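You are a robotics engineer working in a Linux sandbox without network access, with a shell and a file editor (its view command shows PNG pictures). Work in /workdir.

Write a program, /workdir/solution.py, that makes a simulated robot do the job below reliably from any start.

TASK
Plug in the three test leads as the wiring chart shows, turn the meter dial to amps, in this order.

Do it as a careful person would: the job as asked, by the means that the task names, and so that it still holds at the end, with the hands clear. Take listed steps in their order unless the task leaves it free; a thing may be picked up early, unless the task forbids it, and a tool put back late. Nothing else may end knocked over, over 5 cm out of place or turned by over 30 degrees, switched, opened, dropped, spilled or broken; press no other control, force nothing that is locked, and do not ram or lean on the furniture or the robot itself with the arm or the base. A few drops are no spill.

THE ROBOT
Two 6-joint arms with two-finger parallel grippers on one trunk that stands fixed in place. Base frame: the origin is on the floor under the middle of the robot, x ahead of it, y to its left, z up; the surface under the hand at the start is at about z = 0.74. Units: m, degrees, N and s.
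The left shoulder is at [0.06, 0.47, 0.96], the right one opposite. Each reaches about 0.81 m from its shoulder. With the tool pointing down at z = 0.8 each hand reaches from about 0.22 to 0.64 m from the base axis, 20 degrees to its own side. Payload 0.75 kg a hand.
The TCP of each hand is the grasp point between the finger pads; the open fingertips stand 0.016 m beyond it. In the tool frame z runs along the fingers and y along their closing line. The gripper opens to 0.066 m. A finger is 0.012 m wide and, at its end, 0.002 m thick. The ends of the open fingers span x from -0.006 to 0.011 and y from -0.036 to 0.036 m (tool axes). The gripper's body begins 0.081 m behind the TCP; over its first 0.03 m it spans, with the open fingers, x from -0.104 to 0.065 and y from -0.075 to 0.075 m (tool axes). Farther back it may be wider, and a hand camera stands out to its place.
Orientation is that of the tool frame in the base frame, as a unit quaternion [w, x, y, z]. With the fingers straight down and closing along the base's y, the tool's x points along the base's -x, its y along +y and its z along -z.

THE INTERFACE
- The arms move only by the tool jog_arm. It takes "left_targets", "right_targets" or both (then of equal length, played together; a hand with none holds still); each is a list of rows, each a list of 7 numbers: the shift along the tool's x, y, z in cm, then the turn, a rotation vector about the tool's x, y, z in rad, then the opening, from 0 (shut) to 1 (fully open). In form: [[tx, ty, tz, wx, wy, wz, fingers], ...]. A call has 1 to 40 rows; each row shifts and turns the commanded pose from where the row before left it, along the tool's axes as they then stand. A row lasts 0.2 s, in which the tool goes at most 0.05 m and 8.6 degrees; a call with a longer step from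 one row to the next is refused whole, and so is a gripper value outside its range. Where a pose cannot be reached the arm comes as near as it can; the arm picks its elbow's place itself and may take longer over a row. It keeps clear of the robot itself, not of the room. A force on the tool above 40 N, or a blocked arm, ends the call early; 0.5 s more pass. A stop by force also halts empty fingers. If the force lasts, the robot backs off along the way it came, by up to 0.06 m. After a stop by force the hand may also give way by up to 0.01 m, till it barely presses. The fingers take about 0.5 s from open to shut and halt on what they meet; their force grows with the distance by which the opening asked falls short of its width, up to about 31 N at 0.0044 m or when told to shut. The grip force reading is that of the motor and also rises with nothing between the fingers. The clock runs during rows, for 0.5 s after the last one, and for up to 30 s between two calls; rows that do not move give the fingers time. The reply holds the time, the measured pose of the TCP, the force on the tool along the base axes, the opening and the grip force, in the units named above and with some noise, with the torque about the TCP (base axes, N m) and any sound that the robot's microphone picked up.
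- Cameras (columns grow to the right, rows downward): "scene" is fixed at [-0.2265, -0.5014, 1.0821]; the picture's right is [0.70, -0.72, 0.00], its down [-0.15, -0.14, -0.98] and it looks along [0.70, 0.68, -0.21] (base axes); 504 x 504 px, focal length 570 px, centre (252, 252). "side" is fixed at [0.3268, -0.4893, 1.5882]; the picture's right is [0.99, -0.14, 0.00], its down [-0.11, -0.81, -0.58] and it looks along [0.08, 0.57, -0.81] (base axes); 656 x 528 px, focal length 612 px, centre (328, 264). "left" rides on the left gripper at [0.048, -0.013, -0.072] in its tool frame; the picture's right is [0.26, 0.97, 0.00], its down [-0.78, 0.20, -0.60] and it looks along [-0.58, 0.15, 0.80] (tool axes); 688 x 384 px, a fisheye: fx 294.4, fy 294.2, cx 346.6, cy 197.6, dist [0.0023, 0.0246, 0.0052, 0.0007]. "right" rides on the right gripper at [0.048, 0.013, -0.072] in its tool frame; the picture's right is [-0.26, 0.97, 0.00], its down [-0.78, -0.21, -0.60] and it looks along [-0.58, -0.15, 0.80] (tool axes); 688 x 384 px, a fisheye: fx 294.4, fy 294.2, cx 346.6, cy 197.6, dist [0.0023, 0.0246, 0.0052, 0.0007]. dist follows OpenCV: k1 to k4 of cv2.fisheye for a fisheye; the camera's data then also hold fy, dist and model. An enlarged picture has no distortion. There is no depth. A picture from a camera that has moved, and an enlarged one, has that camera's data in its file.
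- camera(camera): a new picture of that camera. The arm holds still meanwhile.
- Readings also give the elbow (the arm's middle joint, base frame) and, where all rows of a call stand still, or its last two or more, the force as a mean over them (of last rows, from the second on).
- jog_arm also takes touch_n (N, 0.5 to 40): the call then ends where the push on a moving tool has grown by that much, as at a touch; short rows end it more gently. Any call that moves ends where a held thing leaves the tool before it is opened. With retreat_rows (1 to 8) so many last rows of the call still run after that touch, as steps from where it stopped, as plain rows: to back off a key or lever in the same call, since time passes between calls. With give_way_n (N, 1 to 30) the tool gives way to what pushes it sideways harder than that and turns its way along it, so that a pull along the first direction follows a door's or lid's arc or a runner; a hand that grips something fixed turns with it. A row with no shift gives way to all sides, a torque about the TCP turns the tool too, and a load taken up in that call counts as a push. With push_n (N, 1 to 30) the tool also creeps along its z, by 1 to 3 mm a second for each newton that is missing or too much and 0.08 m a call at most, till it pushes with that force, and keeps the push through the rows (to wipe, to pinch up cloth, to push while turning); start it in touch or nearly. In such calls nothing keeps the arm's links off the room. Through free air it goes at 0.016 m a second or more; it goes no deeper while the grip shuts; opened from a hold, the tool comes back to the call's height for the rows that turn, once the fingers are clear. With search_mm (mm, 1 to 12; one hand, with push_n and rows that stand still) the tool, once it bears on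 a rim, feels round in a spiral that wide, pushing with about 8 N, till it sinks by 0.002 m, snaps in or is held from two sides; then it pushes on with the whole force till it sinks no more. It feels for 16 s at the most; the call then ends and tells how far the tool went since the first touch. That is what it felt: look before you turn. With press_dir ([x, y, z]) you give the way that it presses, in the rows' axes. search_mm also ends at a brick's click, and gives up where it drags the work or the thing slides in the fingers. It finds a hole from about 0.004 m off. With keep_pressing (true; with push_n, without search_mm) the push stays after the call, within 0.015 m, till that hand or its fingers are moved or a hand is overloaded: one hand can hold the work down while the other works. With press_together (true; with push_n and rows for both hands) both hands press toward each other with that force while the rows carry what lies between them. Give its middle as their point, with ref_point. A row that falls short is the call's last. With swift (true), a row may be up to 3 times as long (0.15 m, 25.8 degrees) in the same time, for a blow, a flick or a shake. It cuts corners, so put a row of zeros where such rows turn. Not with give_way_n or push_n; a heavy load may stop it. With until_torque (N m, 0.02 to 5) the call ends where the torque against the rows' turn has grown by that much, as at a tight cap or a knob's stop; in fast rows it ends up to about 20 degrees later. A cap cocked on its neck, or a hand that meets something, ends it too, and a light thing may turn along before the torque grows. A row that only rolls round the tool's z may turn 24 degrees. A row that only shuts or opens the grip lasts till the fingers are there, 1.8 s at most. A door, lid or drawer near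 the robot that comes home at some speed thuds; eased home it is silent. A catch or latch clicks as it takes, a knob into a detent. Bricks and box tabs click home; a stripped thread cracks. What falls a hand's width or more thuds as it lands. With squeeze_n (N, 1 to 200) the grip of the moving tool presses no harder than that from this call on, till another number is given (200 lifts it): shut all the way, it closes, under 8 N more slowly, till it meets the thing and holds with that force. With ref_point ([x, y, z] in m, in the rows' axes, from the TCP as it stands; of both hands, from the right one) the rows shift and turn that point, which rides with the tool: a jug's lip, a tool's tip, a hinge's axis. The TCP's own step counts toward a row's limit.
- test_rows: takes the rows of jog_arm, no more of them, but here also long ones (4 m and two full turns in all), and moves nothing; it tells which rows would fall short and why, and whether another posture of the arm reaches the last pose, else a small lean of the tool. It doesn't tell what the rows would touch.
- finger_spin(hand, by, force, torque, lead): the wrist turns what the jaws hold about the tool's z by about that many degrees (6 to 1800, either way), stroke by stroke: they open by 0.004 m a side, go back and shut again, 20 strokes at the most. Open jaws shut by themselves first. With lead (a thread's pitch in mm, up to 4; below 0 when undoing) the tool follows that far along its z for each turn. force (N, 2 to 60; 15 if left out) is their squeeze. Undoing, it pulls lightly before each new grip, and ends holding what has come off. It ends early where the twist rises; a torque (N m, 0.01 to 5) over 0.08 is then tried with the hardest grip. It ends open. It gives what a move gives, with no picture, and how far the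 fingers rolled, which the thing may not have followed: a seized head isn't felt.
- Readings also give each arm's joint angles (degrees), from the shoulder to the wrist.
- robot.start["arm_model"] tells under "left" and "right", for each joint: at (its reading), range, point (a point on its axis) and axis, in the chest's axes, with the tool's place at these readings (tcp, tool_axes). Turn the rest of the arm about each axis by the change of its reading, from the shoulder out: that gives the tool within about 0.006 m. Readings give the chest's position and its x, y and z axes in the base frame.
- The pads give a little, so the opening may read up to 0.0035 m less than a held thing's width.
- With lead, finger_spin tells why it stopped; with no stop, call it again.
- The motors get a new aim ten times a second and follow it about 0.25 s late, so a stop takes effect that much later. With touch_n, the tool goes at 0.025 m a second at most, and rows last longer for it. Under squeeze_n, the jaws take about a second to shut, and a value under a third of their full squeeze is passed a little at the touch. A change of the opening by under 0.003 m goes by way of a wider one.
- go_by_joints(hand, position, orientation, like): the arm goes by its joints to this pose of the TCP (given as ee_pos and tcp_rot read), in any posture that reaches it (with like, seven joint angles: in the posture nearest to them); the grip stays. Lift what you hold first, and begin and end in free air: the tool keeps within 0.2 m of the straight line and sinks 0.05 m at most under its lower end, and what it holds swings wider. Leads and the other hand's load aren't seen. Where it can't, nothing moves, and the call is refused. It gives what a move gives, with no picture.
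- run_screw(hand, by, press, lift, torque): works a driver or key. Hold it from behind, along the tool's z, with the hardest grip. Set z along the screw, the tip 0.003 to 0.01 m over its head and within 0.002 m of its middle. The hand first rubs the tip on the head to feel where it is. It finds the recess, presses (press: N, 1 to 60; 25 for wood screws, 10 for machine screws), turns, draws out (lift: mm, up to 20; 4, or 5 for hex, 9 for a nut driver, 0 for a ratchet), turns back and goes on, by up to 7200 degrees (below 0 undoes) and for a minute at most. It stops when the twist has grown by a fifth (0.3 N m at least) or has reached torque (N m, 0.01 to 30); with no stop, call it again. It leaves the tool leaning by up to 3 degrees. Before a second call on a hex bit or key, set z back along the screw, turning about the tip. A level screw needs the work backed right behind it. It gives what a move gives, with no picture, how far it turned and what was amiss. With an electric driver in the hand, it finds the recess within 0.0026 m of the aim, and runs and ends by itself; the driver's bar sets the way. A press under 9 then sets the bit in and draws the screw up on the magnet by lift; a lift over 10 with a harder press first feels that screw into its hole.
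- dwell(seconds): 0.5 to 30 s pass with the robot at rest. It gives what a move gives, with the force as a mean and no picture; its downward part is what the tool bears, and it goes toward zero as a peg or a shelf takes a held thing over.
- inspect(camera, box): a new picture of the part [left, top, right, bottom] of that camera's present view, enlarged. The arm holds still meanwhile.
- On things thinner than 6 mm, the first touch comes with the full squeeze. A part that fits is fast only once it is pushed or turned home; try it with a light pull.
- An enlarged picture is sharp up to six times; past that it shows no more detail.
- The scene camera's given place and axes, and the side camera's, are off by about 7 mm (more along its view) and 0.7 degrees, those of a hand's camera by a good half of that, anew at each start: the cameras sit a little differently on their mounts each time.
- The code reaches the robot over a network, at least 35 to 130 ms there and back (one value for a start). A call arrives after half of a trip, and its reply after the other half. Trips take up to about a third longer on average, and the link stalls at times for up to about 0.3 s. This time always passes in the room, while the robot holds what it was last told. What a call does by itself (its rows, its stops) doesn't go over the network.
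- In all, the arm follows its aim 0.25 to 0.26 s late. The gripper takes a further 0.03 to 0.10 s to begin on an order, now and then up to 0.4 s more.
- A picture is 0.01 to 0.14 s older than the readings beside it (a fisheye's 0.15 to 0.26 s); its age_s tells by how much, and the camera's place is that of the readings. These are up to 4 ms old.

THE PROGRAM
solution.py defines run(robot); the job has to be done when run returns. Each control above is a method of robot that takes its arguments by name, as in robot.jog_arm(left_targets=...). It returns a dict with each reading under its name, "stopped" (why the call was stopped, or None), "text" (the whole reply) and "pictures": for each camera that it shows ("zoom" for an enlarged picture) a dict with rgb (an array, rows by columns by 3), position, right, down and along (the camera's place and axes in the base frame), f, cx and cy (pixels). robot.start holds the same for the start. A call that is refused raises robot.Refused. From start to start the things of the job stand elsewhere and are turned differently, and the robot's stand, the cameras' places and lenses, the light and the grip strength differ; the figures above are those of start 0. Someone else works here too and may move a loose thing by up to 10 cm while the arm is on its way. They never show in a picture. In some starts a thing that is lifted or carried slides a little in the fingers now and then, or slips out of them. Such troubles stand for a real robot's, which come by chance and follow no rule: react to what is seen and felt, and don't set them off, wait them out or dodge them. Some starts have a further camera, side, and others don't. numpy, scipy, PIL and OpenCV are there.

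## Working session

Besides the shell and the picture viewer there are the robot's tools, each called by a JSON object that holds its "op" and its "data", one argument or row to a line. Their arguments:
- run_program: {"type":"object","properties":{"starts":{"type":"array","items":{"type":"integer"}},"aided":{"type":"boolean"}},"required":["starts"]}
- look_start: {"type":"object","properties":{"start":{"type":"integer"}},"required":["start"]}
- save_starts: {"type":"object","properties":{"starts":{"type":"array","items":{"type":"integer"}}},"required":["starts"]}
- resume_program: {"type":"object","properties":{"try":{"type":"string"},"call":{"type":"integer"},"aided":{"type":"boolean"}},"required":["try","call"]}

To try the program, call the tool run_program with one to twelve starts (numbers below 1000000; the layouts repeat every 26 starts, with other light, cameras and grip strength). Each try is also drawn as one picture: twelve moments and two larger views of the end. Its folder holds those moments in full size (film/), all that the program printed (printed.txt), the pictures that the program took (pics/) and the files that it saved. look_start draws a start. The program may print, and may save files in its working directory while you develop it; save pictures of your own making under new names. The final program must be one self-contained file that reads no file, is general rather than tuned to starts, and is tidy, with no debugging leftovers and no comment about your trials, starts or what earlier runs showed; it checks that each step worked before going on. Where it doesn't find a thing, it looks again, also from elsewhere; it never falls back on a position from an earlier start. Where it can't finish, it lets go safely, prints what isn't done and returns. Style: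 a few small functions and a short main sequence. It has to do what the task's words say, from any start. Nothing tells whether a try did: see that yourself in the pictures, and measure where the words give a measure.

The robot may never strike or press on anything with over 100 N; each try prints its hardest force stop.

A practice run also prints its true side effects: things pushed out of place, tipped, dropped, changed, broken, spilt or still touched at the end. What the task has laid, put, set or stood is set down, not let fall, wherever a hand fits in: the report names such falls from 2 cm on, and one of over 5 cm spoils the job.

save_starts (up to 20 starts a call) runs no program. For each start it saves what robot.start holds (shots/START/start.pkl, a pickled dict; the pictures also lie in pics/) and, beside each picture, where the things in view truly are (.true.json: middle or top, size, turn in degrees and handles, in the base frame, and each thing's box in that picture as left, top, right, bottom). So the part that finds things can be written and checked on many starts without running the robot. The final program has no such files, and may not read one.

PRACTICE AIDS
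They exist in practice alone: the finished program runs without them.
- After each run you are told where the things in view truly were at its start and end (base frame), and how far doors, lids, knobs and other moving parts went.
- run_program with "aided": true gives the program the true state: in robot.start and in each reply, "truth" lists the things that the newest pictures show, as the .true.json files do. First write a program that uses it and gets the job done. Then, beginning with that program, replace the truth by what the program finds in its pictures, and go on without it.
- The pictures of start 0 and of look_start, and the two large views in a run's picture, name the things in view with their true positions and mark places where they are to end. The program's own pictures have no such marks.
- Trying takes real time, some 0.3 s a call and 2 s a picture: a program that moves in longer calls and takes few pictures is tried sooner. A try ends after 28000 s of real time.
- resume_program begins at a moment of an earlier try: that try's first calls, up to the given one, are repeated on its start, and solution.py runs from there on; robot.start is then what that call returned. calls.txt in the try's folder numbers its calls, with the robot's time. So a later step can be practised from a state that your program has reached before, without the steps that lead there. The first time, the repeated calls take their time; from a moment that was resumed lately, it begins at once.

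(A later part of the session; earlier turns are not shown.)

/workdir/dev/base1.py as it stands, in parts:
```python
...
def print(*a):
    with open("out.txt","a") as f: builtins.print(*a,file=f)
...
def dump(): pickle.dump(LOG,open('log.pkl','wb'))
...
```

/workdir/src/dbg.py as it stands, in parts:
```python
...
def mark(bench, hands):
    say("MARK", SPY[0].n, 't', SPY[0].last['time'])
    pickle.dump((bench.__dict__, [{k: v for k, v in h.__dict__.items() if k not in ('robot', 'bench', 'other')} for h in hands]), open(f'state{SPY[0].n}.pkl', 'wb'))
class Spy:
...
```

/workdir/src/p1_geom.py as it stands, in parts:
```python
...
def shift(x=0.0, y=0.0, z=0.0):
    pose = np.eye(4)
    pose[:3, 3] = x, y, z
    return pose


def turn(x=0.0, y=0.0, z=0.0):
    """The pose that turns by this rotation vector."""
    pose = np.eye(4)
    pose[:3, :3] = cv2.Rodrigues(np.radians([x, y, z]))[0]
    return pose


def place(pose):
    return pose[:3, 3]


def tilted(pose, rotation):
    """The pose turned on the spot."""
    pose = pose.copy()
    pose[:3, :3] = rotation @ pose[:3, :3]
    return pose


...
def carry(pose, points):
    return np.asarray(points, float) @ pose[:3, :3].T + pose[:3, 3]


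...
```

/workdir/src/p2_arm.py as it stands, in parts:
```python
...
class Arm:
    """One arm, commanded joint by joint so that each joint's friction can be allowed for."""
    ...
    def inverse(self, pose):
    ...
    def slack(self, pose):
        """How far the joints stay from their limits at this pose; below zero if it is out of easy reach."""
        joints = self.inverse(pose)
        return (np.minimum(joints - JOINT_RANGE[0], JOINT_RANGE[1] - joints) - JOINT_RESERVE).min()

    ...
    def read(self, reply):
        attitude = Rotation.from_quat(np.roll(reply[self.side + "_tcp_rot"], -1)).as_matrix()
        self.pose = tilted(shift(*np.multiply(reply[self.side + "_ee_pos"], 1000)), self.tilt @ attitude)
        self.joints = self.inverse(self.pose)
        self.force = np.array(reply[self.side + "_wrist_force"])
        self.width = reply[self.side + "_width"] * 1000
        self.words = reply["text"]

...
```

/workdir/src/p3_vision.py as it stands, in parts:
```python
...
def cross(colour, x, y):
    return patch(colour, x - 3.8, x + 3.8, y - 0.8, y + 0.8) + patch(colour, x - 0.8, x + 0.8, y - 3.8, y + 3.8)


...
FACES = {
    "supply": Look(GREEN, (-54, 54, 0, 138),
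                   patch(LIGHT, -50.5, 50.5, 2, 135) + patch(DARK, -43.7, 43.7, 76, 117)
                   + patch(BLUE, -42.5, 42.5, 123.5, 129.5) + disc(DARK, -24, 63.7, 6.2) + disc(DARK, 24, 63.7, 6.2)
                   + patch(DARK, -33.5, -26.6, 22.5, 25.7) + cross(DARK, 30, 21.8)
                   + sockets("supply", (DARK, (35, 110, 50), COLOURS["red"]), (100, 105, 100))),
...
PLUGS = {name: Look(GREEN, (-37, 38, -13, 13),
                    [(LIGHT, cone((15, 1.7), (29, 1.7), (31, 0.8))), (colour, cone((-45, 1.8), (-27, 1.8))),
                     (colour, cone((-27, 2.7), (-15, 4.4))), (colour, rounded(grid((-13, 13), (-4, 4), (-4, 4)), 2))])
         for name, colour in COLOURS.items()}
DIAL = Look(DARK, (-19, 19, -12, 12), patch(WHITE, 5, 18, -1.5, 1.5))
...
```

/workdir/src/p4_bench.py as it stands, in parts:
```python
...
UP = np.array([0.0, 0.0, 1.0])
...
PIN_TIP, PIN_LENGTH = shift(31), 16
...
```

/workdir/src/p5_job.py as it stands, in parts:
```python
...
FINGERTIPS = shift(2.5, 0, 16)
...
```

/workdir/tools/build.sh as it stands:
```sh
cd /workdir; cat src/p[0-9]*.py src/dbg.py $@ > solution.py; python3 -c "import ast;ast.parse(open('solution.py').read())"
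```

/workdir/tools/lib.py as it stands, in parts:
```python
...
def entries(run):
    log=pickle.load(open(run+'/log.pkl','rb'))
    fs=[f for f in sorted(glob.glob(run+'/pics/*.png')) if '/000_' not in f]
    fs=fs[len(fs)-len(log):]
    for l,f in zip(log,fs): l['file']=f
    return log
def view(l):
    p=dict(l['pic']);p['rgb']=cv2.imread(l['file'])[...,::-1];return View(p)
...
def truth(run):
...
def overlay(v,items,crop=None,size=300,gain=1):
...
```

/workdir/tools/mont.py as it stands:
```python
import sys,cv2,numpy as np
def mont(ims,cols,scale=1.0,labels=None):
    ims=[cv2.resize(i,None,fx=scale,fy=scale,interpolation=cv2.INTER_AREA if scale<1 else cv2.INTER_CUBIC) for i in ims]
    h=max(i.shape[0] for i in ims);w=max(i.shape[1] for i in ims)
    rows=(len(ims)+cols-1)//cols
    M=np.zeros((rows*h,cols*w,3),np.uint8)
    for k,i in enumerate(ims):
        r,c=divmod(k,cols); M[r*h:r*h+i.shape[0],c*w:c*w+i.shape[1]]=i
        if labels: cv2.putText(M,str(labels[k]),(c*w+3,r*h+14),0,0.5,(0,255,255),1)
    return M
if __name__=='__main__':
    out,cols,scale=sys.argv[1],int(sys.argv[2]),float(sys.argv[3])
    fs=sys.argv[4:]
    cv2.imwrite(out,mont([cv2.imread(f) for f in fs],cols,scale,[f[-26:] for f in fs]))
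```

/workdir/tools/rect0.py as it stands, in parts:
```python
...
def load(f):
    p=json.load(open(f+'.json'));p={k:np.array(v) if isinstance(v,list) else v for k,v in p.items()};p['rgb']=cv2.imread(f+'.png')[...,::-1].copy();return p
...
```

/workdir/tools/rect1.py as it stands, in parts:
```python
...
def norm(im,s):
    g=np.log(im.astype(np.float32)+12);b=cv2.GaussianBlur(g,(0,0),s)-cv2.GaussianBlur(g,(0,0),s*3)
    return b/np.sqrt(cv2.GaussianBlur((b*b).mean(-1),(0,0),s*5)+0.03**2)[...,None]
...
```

```bash
cd /workdir && cat src/p5_job.py; cat tools/lib.py
```

```text
# ---------------------------------------------------------------- looking and getting about

WIDE, CLOSE = [186, 0, 506, 320], [216, 50, 476, 310]
FINGERTIPS = shift(2.5, 0, 16)
FLAT = (20, 20, 20, 0.5, 0.5, 20)


class Hand(Arm):
    """An arm with its camera, at work on the bench."""

    def __init__(self, robot, side, bench):
        super().__init__(robot, side)
        self.bench, self.other = bench, None
        self.rest_pose = shift(260, -400 * self.sign, 1050) @ turn(y=180)
        self.mount, self.mount_score = None, 0.45

    def see(self, box):
        view = View(self.robot.inspect(camera=self.side, box=box)["pictures"]["zoom"])
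        if self.mount_score < 0.7 and self.width > 40:
            self.find_mount(view)
        if self.mount is not None:
            view.pose = self.pose @ self.mount
        note(pose=view.pose, tool=self.pose)  #D
        return view

    def find_mount(self, view):
        """Work out where the camera truly sits, from where it sees the fingertips."""
        look = fingertips(self.width)
        guesses = [self.pose @ FINGERTIPS @ shift(-0.55 * z, 0, z) for z in range(-12, 13, 4)]
        score, tips = view.align(look, view.search(look, guesses, 14, 0.8)[0], (0.8, 0.3), (20, 20, 20, 0.05, 0.05, 0.5))
        say("mount", self.side, round(score, 2), place(inv(self.pose @ FINGERTIPS) @ tips))  #D
        if score > self.mount_score:
            self.mount, self.mount_score = FINGERTIPS @ inv(tips) @ view.pose, score

    def travel(self, goal, *onward):
        """Go to the goal, high enough to clear what stands on the way, with the other arm out of it."""
        if goal is not self.rest_pose:
            self.other.park()
        for height in max(self.pose[2, 3], goal[2, 3]) + np.arange(0, 200, 30):
            stops = [raised(self.pose, height), raised(goal, height)]
            if height > 990 or all(self.bench.clearance(self.forward(joints)) > 25 for joints in self.line(*stops)):
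                break
        self.move(*[stop for stop, end in zip(stops, (self.pose, goal)) if distance(stop, end) > 1], goal, *onward)

    def park(self):
        if distance(self.pose, self.rest_pose) > 30:
            self.travel(self.rest_pose)

    def look_at(self, point, slant=0):
        """Look down at a point of the bench, and note the devices and the loose plugs that show."""
        self.forget_tilt()
        self.opening = FULL_OPENING
        target = shift(*point[:2], TABLE + 20) @ turn(z=0.7 * heading(point[:2] - self.shoulder[:2]))
        poses = [target @ turn(y=195 - tilt) @ shift(78, 20 * self.sign, -230) for tilt in range(slant, 66, 5)]
        self.travel(next((pose for pose in poses if self.slack(pose) > 0), poses[-1]))
        view = self.see(WIDE)
        faces = sorted(((*find_face(view, device), device) for device in FACES), key=lambda found: -found[0])
        faces = {device: pose for score, pose, device in faces if score > 0.5}
        fix = next((self.level(upright(device, pose), UP) for device, pose in faces.items()), np.eye(4))
        view.pose = fix @ view.pose
        self.bench.faces.update({device: standing(device, fix @ pose) for device, pose in faces.items()})
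        plugs = find_plugs(view)
        self.bench.plugs = plugs + [old for old in self.bench.plugs if not any(
            new.colour == old.colour and distance(new.pose, old.pose) < 60 for new in plugs)]
        self.forget_tilt()
        say("LOOK", self.side, point[:2], {d: brief(self.bench.faces[d]) for d in faces}, [f"{p.colour} {p.score:.2f} {brief(p.pose)}" for p in plugs])  #D
        return plugs


def upright(device, face):
    return face[:3, 1 if device == "supply" else 2]


def standing(device, face):
    """The nearest pose in which the device stands flat on the table."""
    pose = shift(*place(face)[:2], TABLE) @ turn(z=heading(face[:, 0]))
    return pose @ (turn(x=90) if device == "supply" else shift(z=-BODIES[device][0][2]))


def find_face(view, device):
    if device == "supply":
        guesses = [shift(*view.ground(TABLE + 70)) @ turn(z=yaw) @ turn(x=90) @ shift(0, -70, depth)
                   for yaw in range(-150, -29, 15) for depth in range(-160, 161, 40)]
    else:
        guesses = [shift(*view.ground(TABLE - BODIES[device][0][2])) @ turn(z=yaw) for yaw in range(-160, -19, 5)]
    return view.align(FACES[device], view.search(FACES[device], guesses, 180, 3)[0], (3, 1.5, 0.8), (20, 20, 20, 10, 10, 10))


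def find_plugs(view):
    guesses = [shift(*view.ground(TABLE + 6)) @ turn(z=yaw) for yaw in range(0, 360, 12)]
    fits = [(view.align(look, guess, (1.5, 0.8), FLAT), colour)
            for colour, look in PLUGS.items() for guess in view.search(look, guesses, 190, 2, count=5)]
    plugs = []
    for (score, pose), colour in sorted(fits, key=lambda fit: -fit[0][0]):
        if score > 0.55 and all(distance(pose, plug.pose) > 18 for plug in plugs):
            plugs.append(Plug(score, colour, pose))
    return plugs


def nearest(hands, point):
    return min(hands, key=lambda hand: norm(hand.shoulder[:2] - point[:2]))


def sweep(hands, hints=()):
    """Look at the hinted places, and then over the whole bench; yields the plugs of each look."""
    places = [*hints, *grid([370], (330, 190, 50, -50, -190, -330)), *grid([490, 270], (-350, -200, -30, 120, 260, 400))]
    for slant in (10, 0, 35):
        for point in places:
            yield nearest(hands, point).look_at(point, slant)


def find_devices(hands, bench):
    for slant, x, y in grid((25, 40), (540, 620), (190, 20, -170, -300, -60, 320)):
        if len(bench.faces) == len(FACES):
            return
        nearest(hands, (x, y)).look_at(np.array([x, y]), int(slant))
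    raise Trouble("a device wasn't found")


def find_plug(hands, bench, colour):
    """The leftmost loose plug of a lead, freshly seen."""
    hints = sorted((place(plug.pose) for plug in bench.plugs if plug.colour == colour), key=lambda point: -point[1])
    for plugs in sweep(hands, hints):
        found = [plug for plug in plugs if plug.colour == colour]
        if found:
            return max(found, key=lambda plug: plug.pose[1, 3])
    raise Trouble(f"no loose {colour} plug was found")


# ---------------------------------------------------------------- handling plugs


def sight_plug(hand, colour, guess, reach):
    view, look = hand.see(CLOSE), PLUGS[colour]
    guesses = [guess @ turn(z=yaw) for yaw in range(-20, 21, 10)]
    score, pose = view.align(look, view.search(look, guesses, reach, 1.2)[0], (1.2, 0.6, 0.3), FLAT)
    say("sight", colour, round(score, 2), brief(pose), place(inv(guess) @ pose), rotation_vector(inv(guess) @ pose))  #D
    note(plug=pose, colour=colour)  #D
    if score < 0.35:
        raise Trouble(f"the {colour} plug isn't where it was seen")
    return pose


def pick_up(hand, plug, hold):
    """Take a lying plug; returns its pose in the tool's frame."""
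    hand.bench.plugs = [other for other in hand.bench.plugs if other is not plug]
    hand.opening = 56
    height = next((h for h in range(100, 160, 15) if hand.bench.clearance(above(plug.pose @ hold, plug.pose, h)) > 20), 160)
    hand.travel(above(plug.pose @ hold, plug.pose, height))
    first, start = sight_plug(hand, plug.colour, plug.pose, 45), place(hand.pose)
    hand.opening = 30
    hand.move(above(first @ hold, first, height - 15), above(first @ hold, first, 30))
    pose = sight_plug(hand, plug.colour, first, 14)
    way = place(hand.pose) - start
    pose = shift(*place(hand.level(place(first) - place(pose) + way, way) @ pose)) @ turn(z=heading(pose[:, 0]))
    say("tilt", rotation_vector(hand.tilt))  #D
    hand.opening = 24
    hand.move(above(pose @ hold, pose, 14), step=10)
    for height in (7, -1.5):
        hand.nudge(np.eye(4), above(pose @ hold, pose, height), UP)
    say("at plug", place(inv(pose) @ hand.pose @ inv(hold)), "strain", hand.strain(np.eye(4)))  #D
    pose = sight_plug(hand, plug.colour, pose, 6)
    hand.grip(0)
    held = shift(*place(inv(hand.pose) @ pose) * (1, 0, 1))
    held[:3, :3] = grasp(np.degrees(np.arcsin(hand.pose[:3, 2] @ pose[:3, 0])))[:3, :3].T
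    hand.move(above(hand.pose, pose, 40), step=15)
    check_grip(hand)
    view = hand.see(CLOSE)
    score, seen = view.align(PLUGS[plug.colour], hand.pose @ held, (1.0, 0.5, 0.25), (10, 1, 0.2, 0.5, 0.2, 2))
    say("in hand", round(score, 2), place(inv(hand.pose @ held) @ seen), rotation_vector(inv(hand.pose @ held) @ seen), "vs plan", place(hold @ held), rotation_vector(hold @ held))  #D
    note(plug=seen, colour=plug.colour)  #D
    held = inv(hand.pose) @ seen
    hand.move(above(hand.pose, pose, 50))
    hand.forget_tilt()
    return held


def check_grip(hand):
    if not 8 < hand.width < 16:
        raise Trouble("the plug isn't in the fingers")


def lay_down(hand, held, spot):
    tool = spot @ inv(held)
    hand.travel(above(tool, spot, 60), above(tool, spot, 12))
    for _ in range(8):
        hand.nudge(np.eye(4), shift(z=-5) @ hand.pose, UP)
        if hand.strain(np.eye(4))[2] < -3:
            break
    hand.relax()
    hand.grip(24)
    hand.move(above(hand.pose, spot, 90))


def sight_socket(hand, socket, bearing, reach):
    """Find the socket from close by, level the hand by its device, and return the frame of its mouth."""
    device, bench = socket[0], hand.bench
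    view, look, face = hand.see(WIDE), FACES[device]._replace(window=SOCKET_ROWS[device]), bench.faces[device]
    if reach:
        row = shift(y=SOCKETS[device][socket[1]][1])
        guesses = [face @ row @ shift(z=z) @ turn(z=yaw) @ inv(row) for yaw in (-6, 0, 6) for z in range(-18, 19, 6)]
        face = view.search(look, guesses, reach, 1.2)[0]
    score, face = view.align(look, face, (1.2, 0.6, 0.3))
    if score < 0.35:
        raise Trouble(f"the {device} isn't where it was seen")
    note(face=face, socket=socket)  #D
    old = bench.socket(*socket, bearing)  #D
    bench.faces[device] = hand.level(upright(device, face), UP) @ face
    say("socket", round(score, 2), "moved", place(inv(old) @ bench.socket(*socket, bearing)), "tilt", rotation_vector(hand.tilt))  #D
    return bench.socket(*socket, bearing)


def push_in(hand, pin, mouth):
    """Feed the pin into the socket; true once it has snapped home, false if it bears on the rim."""
    target = mouth
    for _ in range(18):
        depth, *aside = place(inv(mouth) @ hand.pose @ pin)
        if depth > 0:
            target = mouth @ shift(0, *aside)
        hand.nudge(pin, target @ shift(depth + (2.5 if depth < 4 else 3.5)), mouth[:3, 0])
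        depth, strain = place(inv(mouth) @ hand.pose @ pin)[0], hand.strain(pin) @ mouth[:3, 0]
        say("push", place(inv(mouth) @ hand.pose @ pin), rotation_vector(inv(mouth) @ hand.pose @ pin), "strain", hand.strain(pin) @ mouth[:3, :3], "F", -hand.force @ mouth[:3, :3])  #D
        if "snap" in hand.words:
            return True
        if strain > (4.5 if depth < 5 else 12) or depth > 22:
            return False
    return False


def plug_in(hand, held, socket):
    bench = hand.bench
    bearing = bench.best_bearing(hand, socket, inv(held))[1]
    pin, mouth = held @ PIN_TIP, bench.socket(*socket, bearing)
    say("INSERT", socket, hand.side, "bearing", bench.best_bearing(hand, socket, inv(held)))  #D
    hand.travel(mouth @ shift(-70, 0, 55) @ inv(pin), mouth @ shift(-38, 0, 20) @ inv(pin))
    check_grip(hand)
    mouth = sight_socket(hand, socket, bearing, 40)
    for attempt in range(5):
        hand.move(mouth @ shift(-20) @ inv(pin), mouth @ shift(-11) @ inv(pin), step=10)
        hand.nudge(pin, mouth @ shift(-7) @ np.eye(4), mouth[:3, 0])
        check_grip(hand)
        mouth = sight_socket(hand, socket, bearing, 0)
        note(pin=pin)  #D
        done = push_in(hand, pin, mouth)
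        seen = sight_socket(hand, socket, bearing, 0)
        note(pin=pin, done=done)  #D
        say("RESULT", socket, attempt, done, "pin at", place(inv(seen) @ hand.pose @ pin), rotation_vector(inv(seen) @ hand.pose @ pin))  #D
        hand.relax()
        if done:
            bench.filled.add(socket)
            hand.grip(19)
            hand.move(hand.pose @ shift(z=-30), shift(z=40) @ hand.pose @ shift(z=-70), step=12)
            hand.forget_tilt()
            return
        eye, tip = (place(inv(seen) @ hand.pose @ frame) for frame in (hand.mount, pin))
        touch = eye + (tip - eye) * eye[0] / (eye[0] - tip[0])
        say("touch", touch, touch - tip)  #D
        if norm(touch - tip) < 7:
            pin[:3, 3] = carry(inv(hand.pose) @ seen, tip + 0.7 * (touch - tip))
        hand.move(shift(*-seen[:3, 0] * (8 + tip[0])) @ hand.pose, step=6)
    raise Trouble(f"the plug didn't go into {socket[0]} {socket[1]}")


def connect(hands, bench, colour):
    """Do the next thing that a lead needs: plug in a loose end, or lay it where it can be taken."""
    sockets = [socket for socket in WIRING[colour] if socket not in bench.filled]
    anchor = next((bench.socket(*socket) for socket in WIRING[colour] if socket in bench.filled), None)
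    plug = find_plug(hands, bench, colour)
    socket = sockets[0 if plug.pose[1, 0] > 0 else -1]
    plan = bench.plan_plugging(hands, plug.pose, socket)
    if plan:
        hand, hold = plan
        say("PICK", colour, brief(plug.pose), hand.side, "for", socket, "hold", hold[:3, 2].round(2).tolist())  #D
        plug_in(hand, pick_up(hand, plug, hold), socket)
    else:
        hand, hold, spot = bench.plan_shifting(hands, plug.pose, socket, anchor)
        say("SHIFT", colour, brief(plug.pose), hand.side, "to", brief(spot), "hold", hold[:3, 2].round(2).tolist(), hold[0, 0].round())  #D
        pick_up(hand, plug, hold)
        bench.plugs.append(plug._replace(pose=spot))
        lay_down(hand, inv(hold), spot)


# The wiring chart: each lead's sockets, the left one first.
WIRING = {"black": (("supply", "-"), ("jig", "-")),
          "yellow": (("jig", "+"), ("meter", "COM")),
          "red": (("supply", "+"), ("meter", "A"))}


def run(robot):
    bench = Bench()
    hands = [Hand(robot, side, bench) for side in ("left", "right")]
    hands[0].other, hands[1].other = hands[::-1]
    find_devices(hands, bench)
    for colour in WIRING:
        for _ in range(5):
            if not bench.filled >= set(WIRING[colour]):
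                mark(bench, hands)  #D
                connect(hands, bench, colour)
import json,glob,pickle,sys,time,os
exec(''.join(open(f).read() for f in sorted(glob.glob('src/p[0-9]*.py'))))
from mont import mont
np.set_printoptions(precision=1, suppress=True, linewidth=200)
def entries(run):
    log=pickle.load(open(run+'/log.pkl','rb'))
    fs=[f for f in sorted(glob.glob(run+'/pics/*.png')) if '/000_' not in f]
    fs=fs[len(fs)-len(log):]
    for l,f in zip(log,fs): l['file']=f
    return log
def view(l):
    p=dict(l['pic']);p['rgb']=cv2.imread(l['file'])[...,::-1];return View(p)
def tool(l):
    s=l['args']['camera'];T=shift(*np.multiply(l['state'][s+'_ee_pos'],1000));T[:3,:3]=Rotation.from_quat(np.roll(l['state'][s+'_tcp_rot'],-1)).as_matrix();return T
def truth(run):
    T=pickle.load(open(run+'/truth.pkl','rb'));F={};PL=[]
    for t in T:
        D=shift(*np.multiply(t['centre'][:2],1000),740)@turn(z=t.get('yaw',0))
        if t['name']=='bench supply':F['supply']=D@shift(y=-90)@turn(x=90)
        if t['name']=='test jig':F['jig']=D@shift(z=30)
        if t['name']=='orange multimeter':F['meter']=D@shift(z=36)
    for c in('black','yellow','red'):
        Ld=[t for t in T if t['name']==c+' test lead']
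        for t in T:
            if t['name']==c+' banana plug' and Ld:
                p=np.array(t['centre'])*1000;e=min(np.array(Ld[0]['corners'])*1000,key=lambda e:norm(e-p))
                if all(norm(p-place(o))>8 for _,o in PL): PL.append((c,shift(*p)@turn(z=heading(p-e))))
    return F,PL
def proj(v,P):
    u=carry(inv(v.pose),P)@v.lens.T;return u[...,:2]/u[...,2:]
def overlay(v,items,crop=None,size=300,gain=1):
    im=cv2.convertScaleAbs(v.rgb[...,::-1],alpha=gain);o=np.zeros(2);k=size/im.shape[0]
    if crop:
        look,pose=items[0][:2];w=look.window;u=proj(v,carry(pose,grid(w[:2],w[2:],[0])));c=(u.min(0)+u.max(0))/2;h=np.ptp(u,axis=0).max()/2*crop;o=c-h;k=size/2/h
    im=cv2.warpAffine(blur(im,max(.01,.4/k)),np.array([[k,0,-o[0]*k],[0,k,-o[1]*k]]),(size,size),flags=cv2.INTER_CUBIC)
    for it in items:
        for _,p in it[0].parts:
            cv2.polylines(im,[cv2.convexHull(np.int32((proj(v,carry(it[1],p))-o)*k*16))],True,(255,255,0),1,cv2.LINE_AA,4)
        if len(it)>2: cv2.putText(im,it[2],tuple(int(x) for x in np.clip((proj(v,place(it[1]))-o)*k+[10,0],0,size-30)),0,.45,(255,255,255))
    return im
RUNS=sorted(glob.glob('runs/015_*')+glob.glob('runs/016_*'))
def flat(v,pose,w,k):
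    seen=inv(v.pose)@pose;W=v.lens@seen[:3,[0,1,3]]@[[1/k,0,w[0]],[0,1/k,w[2]],[0,0,1]]
    return cv2.warpPerspective(v.rgb[...,::-1],W,(int((w[1]-w[0])*k),int((w[3]-w[2])*k)),flags=cv2.WARP_INVERSE_MAP|cv2.INTER_CUBIC)
def marks(im,w,k,step=5):
    im=np.ascontiguousarray(np.uint8(np.clip(im,0,255)))
    for x in range(-200,200,step):
        for y in range(-200,200,step):
            cv2.drawMarker(im,(int((x-w[0])*k),int((y-w[2])*k)),(255,255,0),0,3 if x and y else 7)
        if x%(2*step)==0:
            cv2.putText(im,str(x),(int((x-w[0])*k)-8,12),0,.35,(0,255,255));cv2.putText(im,str(x),(0,int((x-w[2])*k)+4),0,.35,(0,255,255))
    return im
def cview(run,l):
    v=view(l);v.pose=tool(l)@pickle.load(open('dev/mounts.pkl','rb'))[run,l['args']['camera']];return v
```

```bash
cd /workdir && python3 - <<'E'
s=open('src/dbg.py').read()
s=s.replace("pickle.dump((bench.__dict__,","pickle.dump((dict(bench.__dict__, plugs=[tuple(p) for p in bench.plugs]),")
open('src/dbg.py','w').write(s)
E
sh tools/build.sh; cat > tools/show.sh <<'E'
# usage: show.sh RUNGLOB
for d in /workdir/runs/$1*; do echo "== $d"; grep -v "^   " $d/out.txt; done
E
```

```text
(no output)
```

{"op": "run_program", "data": {
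  "starts": [15],
  "aided": true
}}

```text
start 15: the program ran to its end; ended at 155 s after 102 calls; force stops 0; side effects: red plug a is still touched; picture: runs/018_start15/film.png
truly, at the start (base frame, m): red test lead middle [0.28, -0.052, 0.743]; red banana plug middle [0.268, 0.209, 0.746], turned -82.0 degrees; red banana plug middle [0.291, -0.314, 0.746], turned -104.0 degrees; yellow test lead middle [0.33, 0.022, 0.743]; yellow banana plug middle [0.347, 0.218, 0.746], turned -78.0 degrees; yellow banana plug middle [0.313, -0.174, 0.746], turned -108.0 degrees; black test lead middle [0.402, 0.012, 0.743]; black banana plug middle [0.44, 0.226, 0.746], turned -87.0 degrees; black banana plug middle [0.365, -0.201, 0.746], turned -122.0 degrees; meter dial middle [0.522, -0.174, 0.782], turned to 0.0 degrees (shut 0.0, open 135.0); orange multimeter middle [0.534, -0.174, 0.758], turned -89.0 degrees; bench supply middle [0.59, 0.171, 0.81], turned -90.0 degrees; teal microscope camera middle [0.303, 0.348, 0.759], turned -84.0 degrees; test jig middle [0.572, -0.027, 0.759], turned -118.0 degrees
truly, at the end (base frame, m): red test lead middle [0.371, -0.074, 0.754]; red banana plug middle [0.541, 0.01, 0.808], turned -18.0 degrees; red banana plug middle [0.291, -0.295, 0.746], turned -179.0 degrees; yellow test lead middle [0.331, 0.022, 0.743]; yellow banana plug middle [0.347, 0.218, 0.746], turned -76.0 degrees; yellow banana plug middle [0.313, -0.174, 0.746], turned 119.0 degrees; black test lead middle [0.378, 0.05, 0.752]; black banana plug middle [0.487, 0.2, 0.782], turned -91.0 degrees; black banana plug middle [0.367, -0.163, 0.746], turned 156.0 degrees; meter dial middle [0.522, -0.174, 0.782], turned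 to 0.0 degrees (shut 0.0, open 135.0); test jig middle [0.572, -0.027, 0.759], turned -118.0 degrees; bench supply middle [0.59, 0.171, 0.81], turned -90.0 degrees; orange multimeter middle [0.534, -0.174, 0.758], turned -89.0 degrees; wiring chart middle [0.769, -0.114, 0.873], turned -89.0 degrees; binocular head middle [0.529, 0.373, 0.77], turned -94.0 degrees; eyepiece middle [0.438, 0.372, 0.764], turned -90.0 degrees
truly, parts that move: meter dial turns from 0 (shut) to 135 (open) degrees: 0 at the start, 0 to 0 on the way, 0 at the end
```

```bash
cd /workdir && sh tools/show.sh 018
```

```text
== /workdir/runs/018_start15
mount left 0.8 [-0.9 -3.8  2.8]
LOOK left [540. 190.] {'supply': '(504 175 740|-87)'} ['black 0.68 (442 226 743|82)']
LOOK left [540.  20.] {'jig': '(579 -22 770|-115)', 'supply': '(498 172 740|-87)'} []
mount right 0.63 [ 5.3 -4.1 -2.2]
LOOK right [ 540. -170.] {'meter': '(531 -168 776|-87)'} []
MARK 8 t 24.6
LOOK left [442.1 226. ] {'supply': '(505 177 740|-86)'} ['yellow 0.85 (350 216 751|88)', 'black 0.69 (444 228 740|82)']
PICK black (444 228 740|82) left for ('supply', '-') hold [0.64, -0.19, -0.74]
sight black 0.53 (445 226 746|82) [-1.6 -1.9  5.4] [ 0.2 -0.   0.1]
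sight black 0.56 (444 226 745|82) [-1.   1.7 -0.3] [ 0.4 -0.2 -0.2]
tilt [-0.6  1.6 -0.4]
at plug [1.4 2.  3.9] strain [ 3.7 -3.2 -3.3]
sight black 0.48 (444 226 744|82) [ 0.8 -1.3 -1.4] [ 0.6 -0.2 -0.1]
in hand 0.56 [ 0.1 -0.8 -0. ] [ 0.2 -0.  -0. ] vs plan [-0.  -1.2 -4.6] [-14.    0.6  -0.1]
INSERT ('supply', '-') left bearing (np.float64(14.438690455581385), 90)
socket 0.76 moved [-3.6 -2.9  2. ] tilt [0.9 1.4 0. ]
socket 0.7 moved [ 0.8 -1.4  0.5] tilt [1.2 0.8 0. ]
push [-5.2  0.8  1.1] [ 0.1 -0.5 -0.1] strain [ 0.5 -1.7 -1. ] F [ 7.6 -5.3 -5.5]
push [-3.2 -0.4 -0.9] [-0.3 -0.3 -0.1] strain [ 1.  -1.3 -0.1] F [ 8.1 -6.8 -4.6]
push [-0.5  0.6 -0.7] [-0.3 -0.3 -0.1] strain [ 0.8 -1.8  0.6] F [ 7.7 -7.  -4. ]
push [ 0.9 -0.2 -0.5] [-0.2 -0.2 -0.1] strain [ 1.8 -1.6  1.1] F [ 8.5 -6.5 -3.6]
push [ 1.7 -0.9 -1.1] [-0.2 -0.  -0.3] strain [ 3.5 -0.9  1.6] F [ 9.4 -7.4 -4.1]
push [ 3.6 -1.2 -1.9] [-0.1  0.1 -0.1] strain [ 4.1 -0.6  2.4] F [ 8.8 -6.8 -3.4]
push [ 6.8 -1.1 -2.2] [-0.1  0.1 -0.1] strain [ 3.4 -0.6  2.8] F [ 9.5 -6.9 -4.2]
push [10.4 -1.2 -2.1] [ 0.  -0.   0.1] strain [ 3.3 -0.5  2.6] F [12.4 -7.  -4.3]
push [12.3 -1.5 -2. ] [-0.  -0.1  0.2] strain [ 4.9 -0.2  2.6] F [13.7 -5.6 -6.2]
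EVENT #38  ['heard: snap']
push [16.1 -1.6 -2.3] [-0.  -0.3 -0.2] strain [4.6 0.  2.9] F [14.8 -7.  -5.7]
socket 0.55 moved [-0.  -1.   0.1] tilt [1.3 0.5 0. ]
RESULT ('supply', '-') 0 True pin at [16.2 -0.6 -2.1] [ 0.1 -0.6 -0.1]
MARK 42 t 74.4
LOOK left [370. 330.] {'supply': '(510 180 740|-86)'} ['red 0.87 (277 207 746|95)', 'yellow 0.74 (354 219 747|87)']
LOOK left [370. 190.] {'supply': '(503 182 740|-87)'} ['red 0.89 (270 208 750|95)', 'yellow 0.82 (348 220 748|87)', 'black 0.56 (270 206 770|-84)']
PICK black (270 206 770|-84) left for ('jig', '-') hold [0.64, -0.0, -0.77]
sight black 0.4 (263 209 741|-85) [ -3.6  -7.5 -28.7] [ 0.  -0.  -1.3]
sight black 0.42 (266 208 744|-85) [1.  3.6 3. ] [ 0. -0.  0.]
tilt [-0.3 -1.9 -0.1]
at plug [-0.7  1.  -0.2] strain [-0.2  1.2 -1.8]
sight black 0.44 (267 208 742|-85) [-0.1 -0.9 -1.9] [ 0.1 -0.  -0.1]
in hand 0.33 [ 1.  -0.9  0.2] [-0.2 -0.  -2. ] vs plan [ 0.3 -0.  -2. ] [ 0.  -0.3  0. ]
INSERT ('jig', '-') left bearing (np.float64(12.387095246765906), -80)
socket 0.65 moved [1.  4.8 0.6] tilt [ 0.8 -1.8  0. ]
socket 0.74 moved [ 1.3 -0.   0.6] tilt [ 1.  -1.6 -0. ]
push [-9.9  1.1 -2.2] [ 0.4 -0.8  0.4] strain [ 3.8 -1.3  3.9] F [ 4.9 -1.4  1.4]
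push [-7.2 -0.8  0.2] [ 0.5 -1.7  0.1] strain [ 3.8 -0.3  3.8] F [ 4.1  1.5 -2.2]
push [-7.6 -0.6 -0.3] [ 0.2 -1.8  0.5] strain [6.7 0.2 4.1] F [ 6.   7.2 -8.1]
socket 0.73 moved [-0.3 -0.   0.1] tilt [ 1.  -1.7 -0. ]
RESULT ('jig', '-') 0 False pin at [-7.3 -0.5 -0.4] [ 0.1 -1.7  0.5]
touch [  0.    0.6 -15.9] [  8.4  -1.1 -14.1]
socket 0.72 moved [-0.1  0.2  0.3] tilt [ 1.  -1.4 -0. ]
push [-7.  -0.2 -0. ] [ 0.5 -0.1  0.2] strain [2.9 2.3 1.1] F [ 4.5  4.9 -5. ]
push [-8.   2.2  0.3] [0.6 0.1 0.2] strain [6.3 0.1 0.8] F [ 6.3  9.5 -9.4]
socket 0.72 moved [-0.1  0.  -0.1] tilt [ 1.  -1.2 -0. ]
RESULT ('jig', '-') 1 False pin at [-7.8  2.2  0.6] [ 0.7 -0.1  0.3]
touch [  0.    1.7 -15. ] [  8.2  -1.1 -14.8]
socket 0.72 moved [0.3 0.4 0.4] tilt [ 0.9 -1.2 -0. ]
push [-10.4   0.8  -0.5] [ 0.5  0.6 -0.5] strain [ 5.3 -1.3 -0.7] F [ 3.6  0.8 -1. ]
socket 0.72 moved [-0.3 -0.3 -0.4] tilt [ 1.  -1.2 -0. ]
RESULT ('jig', '-') 2 False pin at [-10.1   1.1  -0. ] [ 0.4  0.6 -0.6]
touch [  0.   -0.1 -17.4] [  9.7  -1.6 -17.8]
socket 0.73 moved [ 0.1 -0.2 -0. ] tilt [ 1.1 -1.4 -0. ]
push [-8.4  1.1 -0. ] [ 0.2 -0.2  0.3] strain [ 2.9  1.7 -0.6] F [ 3.1  1.7 -3.3]
push [-9.5  1.2 -1.2] [0.3 0.3 0.5] strain [6.5 0.6 0.7] F [ 4.  -0.6 -0.6]
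socket 0.73 moved [-0.1  0.   0.2] tilt [ 1.  -1.3 -0. ]
RESULT ('jig', '-') 3 False pin at [-9.4  1.2 -1.4] [0.4 0.2 0.5]
touch [  0.    0.7 -16. ] [  8.3  -1.2 -15.1]
socket 0.73 moved [0.3 0.1 0. ] tilt [ 0.9 -1.5 -0. ]
push [-9.  -0.9  0.5] [ 0.1  0.1 -0.3] strain [ 2.   2.5 -2.9] F [ 5.7  6.4 -8.8]
push [-8.   0.1 -0.1] [-0.  -0.  -0.1] strain [ 3.6  2.4 -2.8] F [  6.2   7.7 -11. ]
push [-6.6  0.3 -1.2] [0.  0.  0.1] strain [ 4.7  2.1 -1.5] F [  6.3   7.1 -11. ]
socket 0.72 moved [-0.2 -0.1 -0.2] tilt [ 1.1 -1.3 -0. ]
RESULT ('jig', '-') 4 False pin at [-6.4  0.3 -0.9] [ 0.1 -0.2  0. ]
touch [  0.   -0.5 -12.1] [  6.4  -1.  -11.3]
CRASH Traceback (most recent call last):
  File "solution.py", line 839, in run
  File "solution.py", line 806, in run
  File "solution.py", line 782, in connect
  File "solution.py", line 769, in plug_in
<run_path>.Trouble: the plug didn't go into jig -

END t 155.1 rt 154
```

View /workdir/runs/018_start15/film.png

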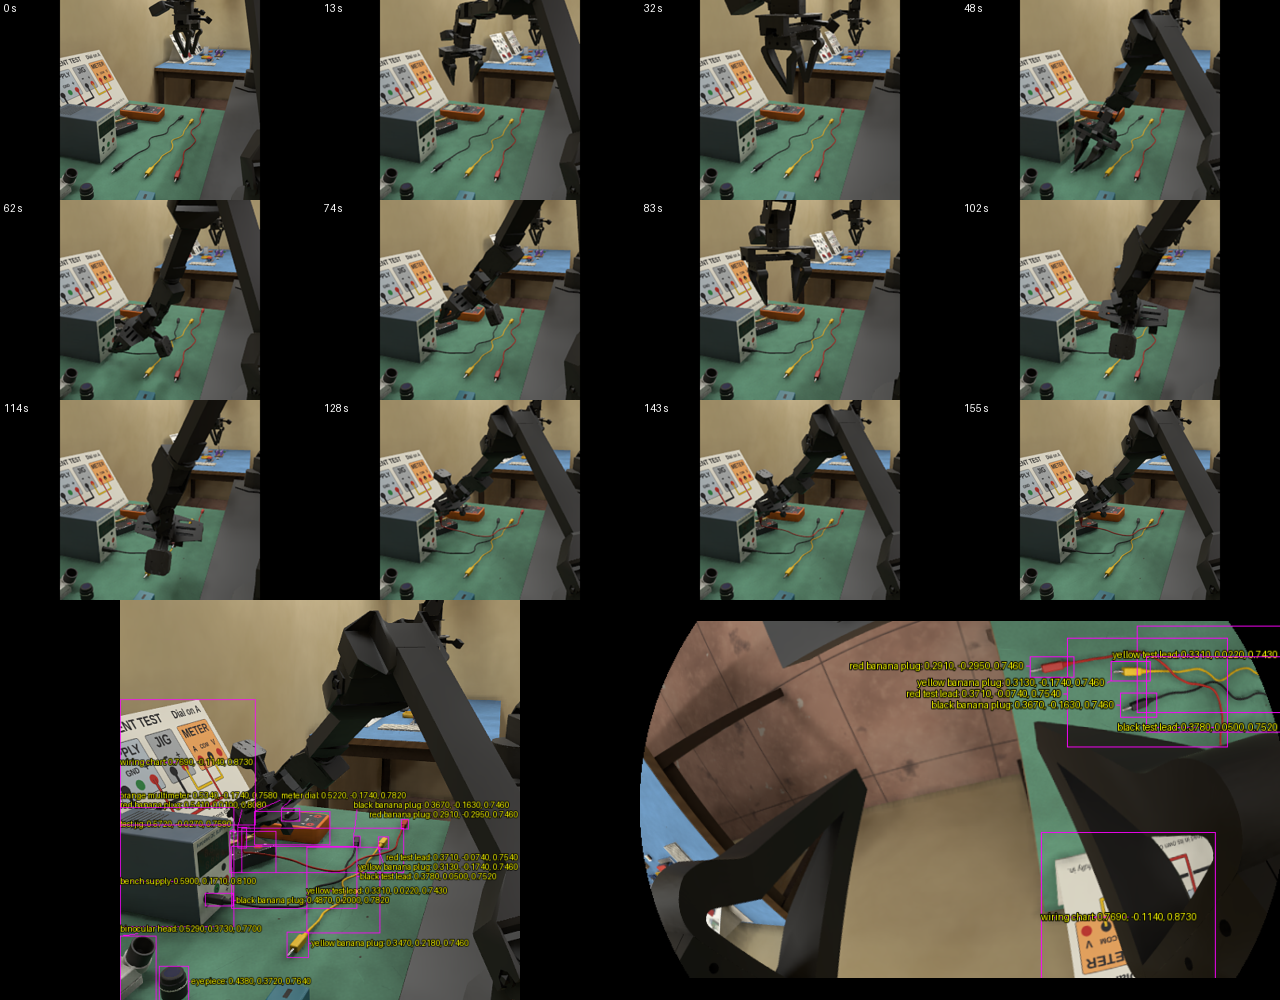

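```bash
cd /workdir && grep "^   #" runs/018_start15/out.txt | awk '{print $1,$2,$3,$4}' | head -50 | paste - - - - -
```

```text
#1 r11 t=2.9 rt=1	#2 l14 t=6.3 rt=2	#3 pic  	#4 l9 t=12.6 rt=10	#5 pic  
#6 l22 t=21.3 rt=17	#7 r13 t=24.6 rt=19	#8 pic  	#9 r13 t=31.6 rt=25	#10 l13 t=34.9 rt=27
#11 pic  	#12 l21 t=43.2 rt=34	#13 pic  	#14 l4 t=45.0 rt=36	#15 pic  
#16 l3 t=46.5 rt=37	#17 l1 t=47.4 rt=38	#18 l1 t=48.3 rt=38	#19 pic  	#20 l1 t=49.7 rt=40
#21 l4 t=51.1 rt=41	#22 pic  	#23 l3 t=52.7 rt=44	#24 l17 t=56.8 rt=49	#25 pic  
#26 l5 t=59.2 rt=53	#27 l1 t=60.0 rt=54	#28 pic  	#29 l1 t=61.4 rt=57	#30 l1 t=62.2 rt=58
#31 l1 t=63.1 rt=59	#32 l1 t=63.9 rt=60	#33 l1 t=64.8 rt=61	#34 l1 t=65.6 rt=62	#35 l1 t=66.5 rt=63
#36 l1 t=67.3 rt=64	#37 l1 t=68.4 rt=66	#38 l1 t=69.2 rt=67	#39 pic  	#40 l1 t=70.5 rt=69
#41 l1 t=71.6 rt=70	#42 l11 t=74.4 rt=71	#43 l40 t=83.1 rt=74	#44 l5 t=84.8 rt=75	#45 pic  
#46 l7 t=90.3 rt=81	#47 pic  	#48 l40 t=102.3 rt=89	#49 pic  	#50 l12 t=105.8 rt=92
```

```bash
cd /workdir && cat > tools/ov.py <<'E'
# usage: ov.py RUN cols size n n n ...   overlays of the logged fits
from lib import *
run=glob.glob('runs/'+sys.argv[1]+'*')[0]; cols=int(sys.argv[2]); size=int(sys.argv[3]); ns=sys.argv[4:]
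ims=[]
E={l['n']:l for l in entries(run)}
for a in ns:
    raw=a.endswith('r'); full=a.endswith('f'); n=int(a.rstrip('rf'))
    l=E[n]; v=view(l); v.pose=l.get('pose',v.pose); it=[]
    if 'plug' in l: it.append((PLUGS[l['colour']],l['plug']))
    if 'pin' in l: it.append((PLUGS['red'],l['tool']@l['pin']@inv(PIN_TIP)))
    if 'face' in l: it.append((FACES[l['socket'][0]],l['face']))
    if 'dial' in l: it.append((DIAL,l['dial']))
    crop=None if full or not it else 1.3
    if raw: it=[(it[0][0]._replace(parts=[]),it[0][1])]
    im=overlay(v,it,crop,size,1.4)
    cv2.putText(im,str(n),(5,15),0,.5,(0,255,255)); ims.append(im)
while len(ims)%cols: ims.append(0*ims[0])
cv2.imwrite('v/o.png',np.vstack([np.hstack(ims[i:i+cols]) for i in range(0,len(ims),cols)]))
E
python3 tools/ov.py 018 4 380 13 15 19 22 25 28 28r 39
```

```text
(no output)
```

View /workdir/v/o.png

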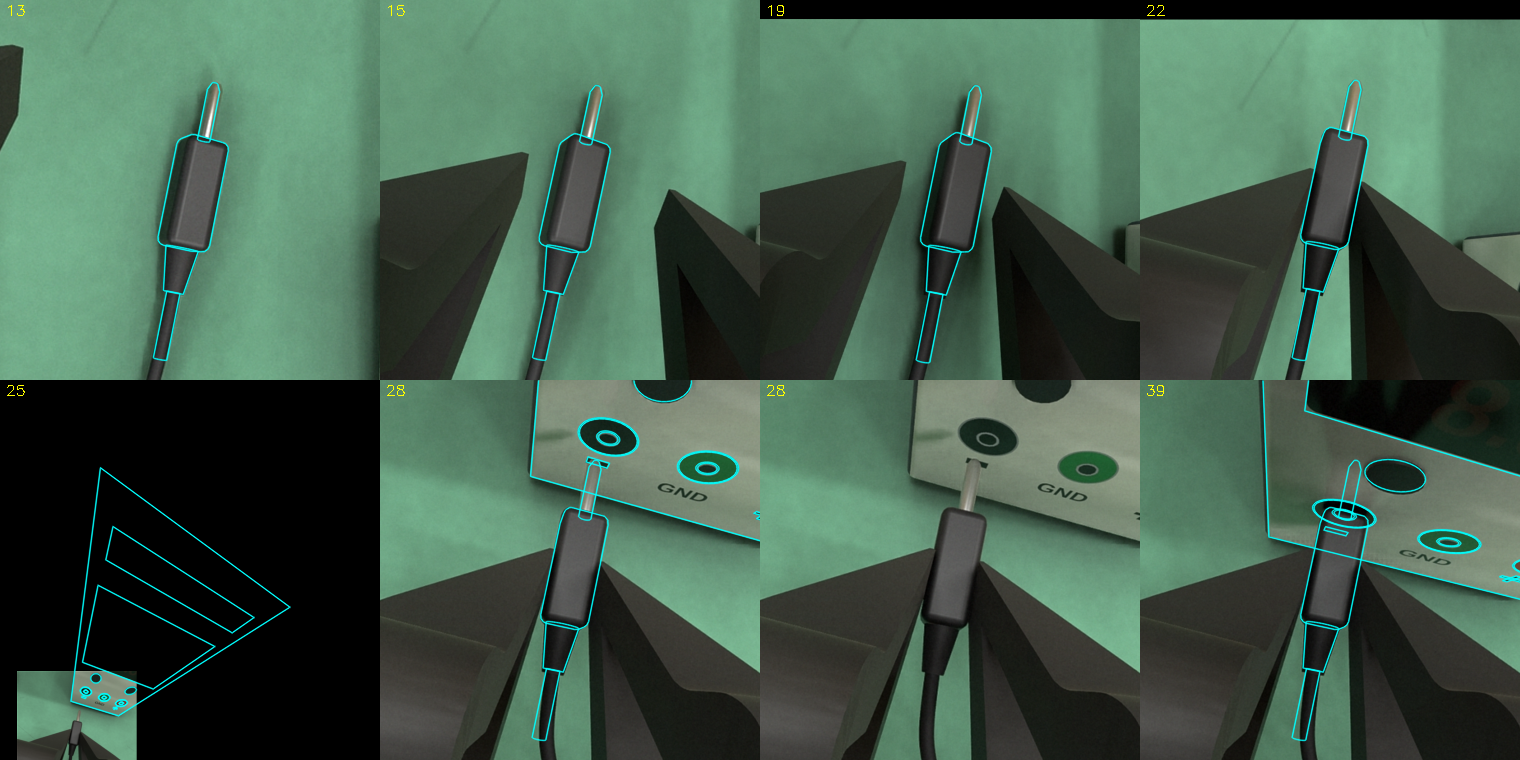

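```bash
cd /workdir && cat > tools/t8.py <<'E'
from lib import *
class R: start=pickle.load(open('shots/0/start.pkl','rb'))
arms=[Arm(R,s) for s in('left','right')]
def things(n):
    T={}
    for f in glob.glob(f'shots/{n}/pics/*.true.json'):
        d=json.load(open(f)); d=d if isinstance(d,list) else d.get('things',d)
        for t in d: T[t['name']]=t
    return T
if __name__=='__main__':
  print(things(0)['wiring chart'])
  for n in range(26):
    T=things(n); m=T['orange multimeter']; face=shift(*np.multiply(m['centre'][:2],1000),776)@turn(z=m['yaw'])
    c=T.get('wiring chart'); out=[]
    dial=face@shift(0,-12,8)
    for flip in (0,180):
        best=None
        for tilt in range(0,50,2):
            for arm in arms:
                d=place(dial)-arm.shoulder; ax=np.cross(d,UP); ax/=norm(ax)
                ps=[tilted(dial@turn(z=flip-a)@turn(x=180),turn(*ax*tilt)[:3,:3])@inv(FINGERTIPS) for a in(0,45,90,145)]
                if best is None and min(arm.slack(p) for p in ps)>0: best=(arm.side[0],tilt,[int(arm.inverse(p)[5]) for p in ps])
        out.append(best)
    print(n,place(dial)[:2],m['yaw'],c and (carry(inv(dial),np.multiply(c['centre'],1000)),c['yaw']),out)
E
python3 tools/t8.py
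```

```text
Traceback (most recent call last):
  File "/workdir/tools/t8.py", line 11, in <module>
    print(things(0)['wiring chart'])
          ~~~~~~~~~^^^^^^^^^^^^^^^^
KeyError: 'wiring chart'
```

```bash
cd /workdir && sed -i "/print(things(0)/d" tools/t8.py && python3 tools/t8.py; python3 - <<'E'
import pickle,glob
for r in sorted(glob.glob('/workdir/runs/01[56]*')):
    T={t['name']:t for t in pickle.load(open(r+'/truth.pkl','rb'))}
    print(r[-8:],{k:v for k,v in T.get('wiring chart',{}).items() if k in('centre','size','yaw')},T['meter dial']['centre'])
E
```

```text
0 [579.3 -86.5] -102.0 None [('r', 18, [-41, 3, 48, 103]), None]
1 [556.2 -94.1] -80.0 None [('r', 12, [-62, -17, 27, 81]), None]
2 [ 521.  -106.8] -91.0 None [('r', 2, [-50, -5, 39, 93]), None]
3 [ 560.1 -135.7] -82.0 None [('r', 6, [-64, -19, 25, 80]), None]
4 [ 535.9 -153.5] -112.0 None [('r', 0, [-34, 10, 55, 110]), None]
5 [ 557. -192.] -90.0 None [('r', 0, [-60, -15, 29, 83]), None]
6 [ 525.1 -217.7] -96.0 None [('r', 0, [-55, -10, 34, 89]), None]
7 [ 566.3 -127.3] -103.0 None [('r', 8, [-42, 2, 46, 101]), None]
8 [532.2 -67.7] -101.0 None [('r', 10, [-38, 6, 51, 106]), None]
9 [ 535.3 -131.3] -103.0 None [('r', 2, [-41, 3, 48, 103]), None]
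_start54 {'centre': [0.786, -0.068, 0.873], 'size': [0.42, 0.193, 0.265], 'yaw': -90.0} [0.521, -0.107, 0.782]
_start55 {'centre': [0.79, -0.111, 0.873], 'size': [0.42, 0.193, 0.265], 'yaw': -92.0} [0.56, -0.136, 0.782]
_start57 {'centre': [0.84, -0.172, 0.873], 'size': [0.42, 0.193, 0.265], 'yaw': -91.0} [0.557, -0.192, 0.782]
_start61 {'centre': [0.781, -0.073, 0.873], 'size': [0.42, 0.193, 0.265], 'yaw': -89.0} [0.536, -0.131, 0.782]
_start66 {'centre': [0.791, 0.081, 0.873], 'size': [0.42, 0.193, 0.265], 'yaw': -90.0} [0.54, -0.069, 0.782]
_start73 {'centre': [0.789, -0.117, 0.873], 'size': [0.42, 0.193, 0.265], 'yaw': -90.0} [0.512, -0.255, 0.782]
_start77 {'centre': [0.822, -0.146, 0.873], 'size': [0.42, 0.193, 0.265], 'yaw': -92.0} [0.596, -0.254, 0.782]
_start85 {'centre': [0.826, 0.018, 0.873], 'size': [0.42, 0.193, 0.265], 'yaw': -92.0} [0.567, -0.128, 0.782]Traceback (most recent call last):
  File "/workdir/tools/t8.py", line 12, in <module>
    T=things(n); m=T['orange multimeter']; face=shift(*np.multiply(m['centre'][:2],1000),776)@turn(z=m['yaw'])
                   ~^^^^^^^^^^^^^^^^^^^^^
KeyError: 'orange multimeter'
```

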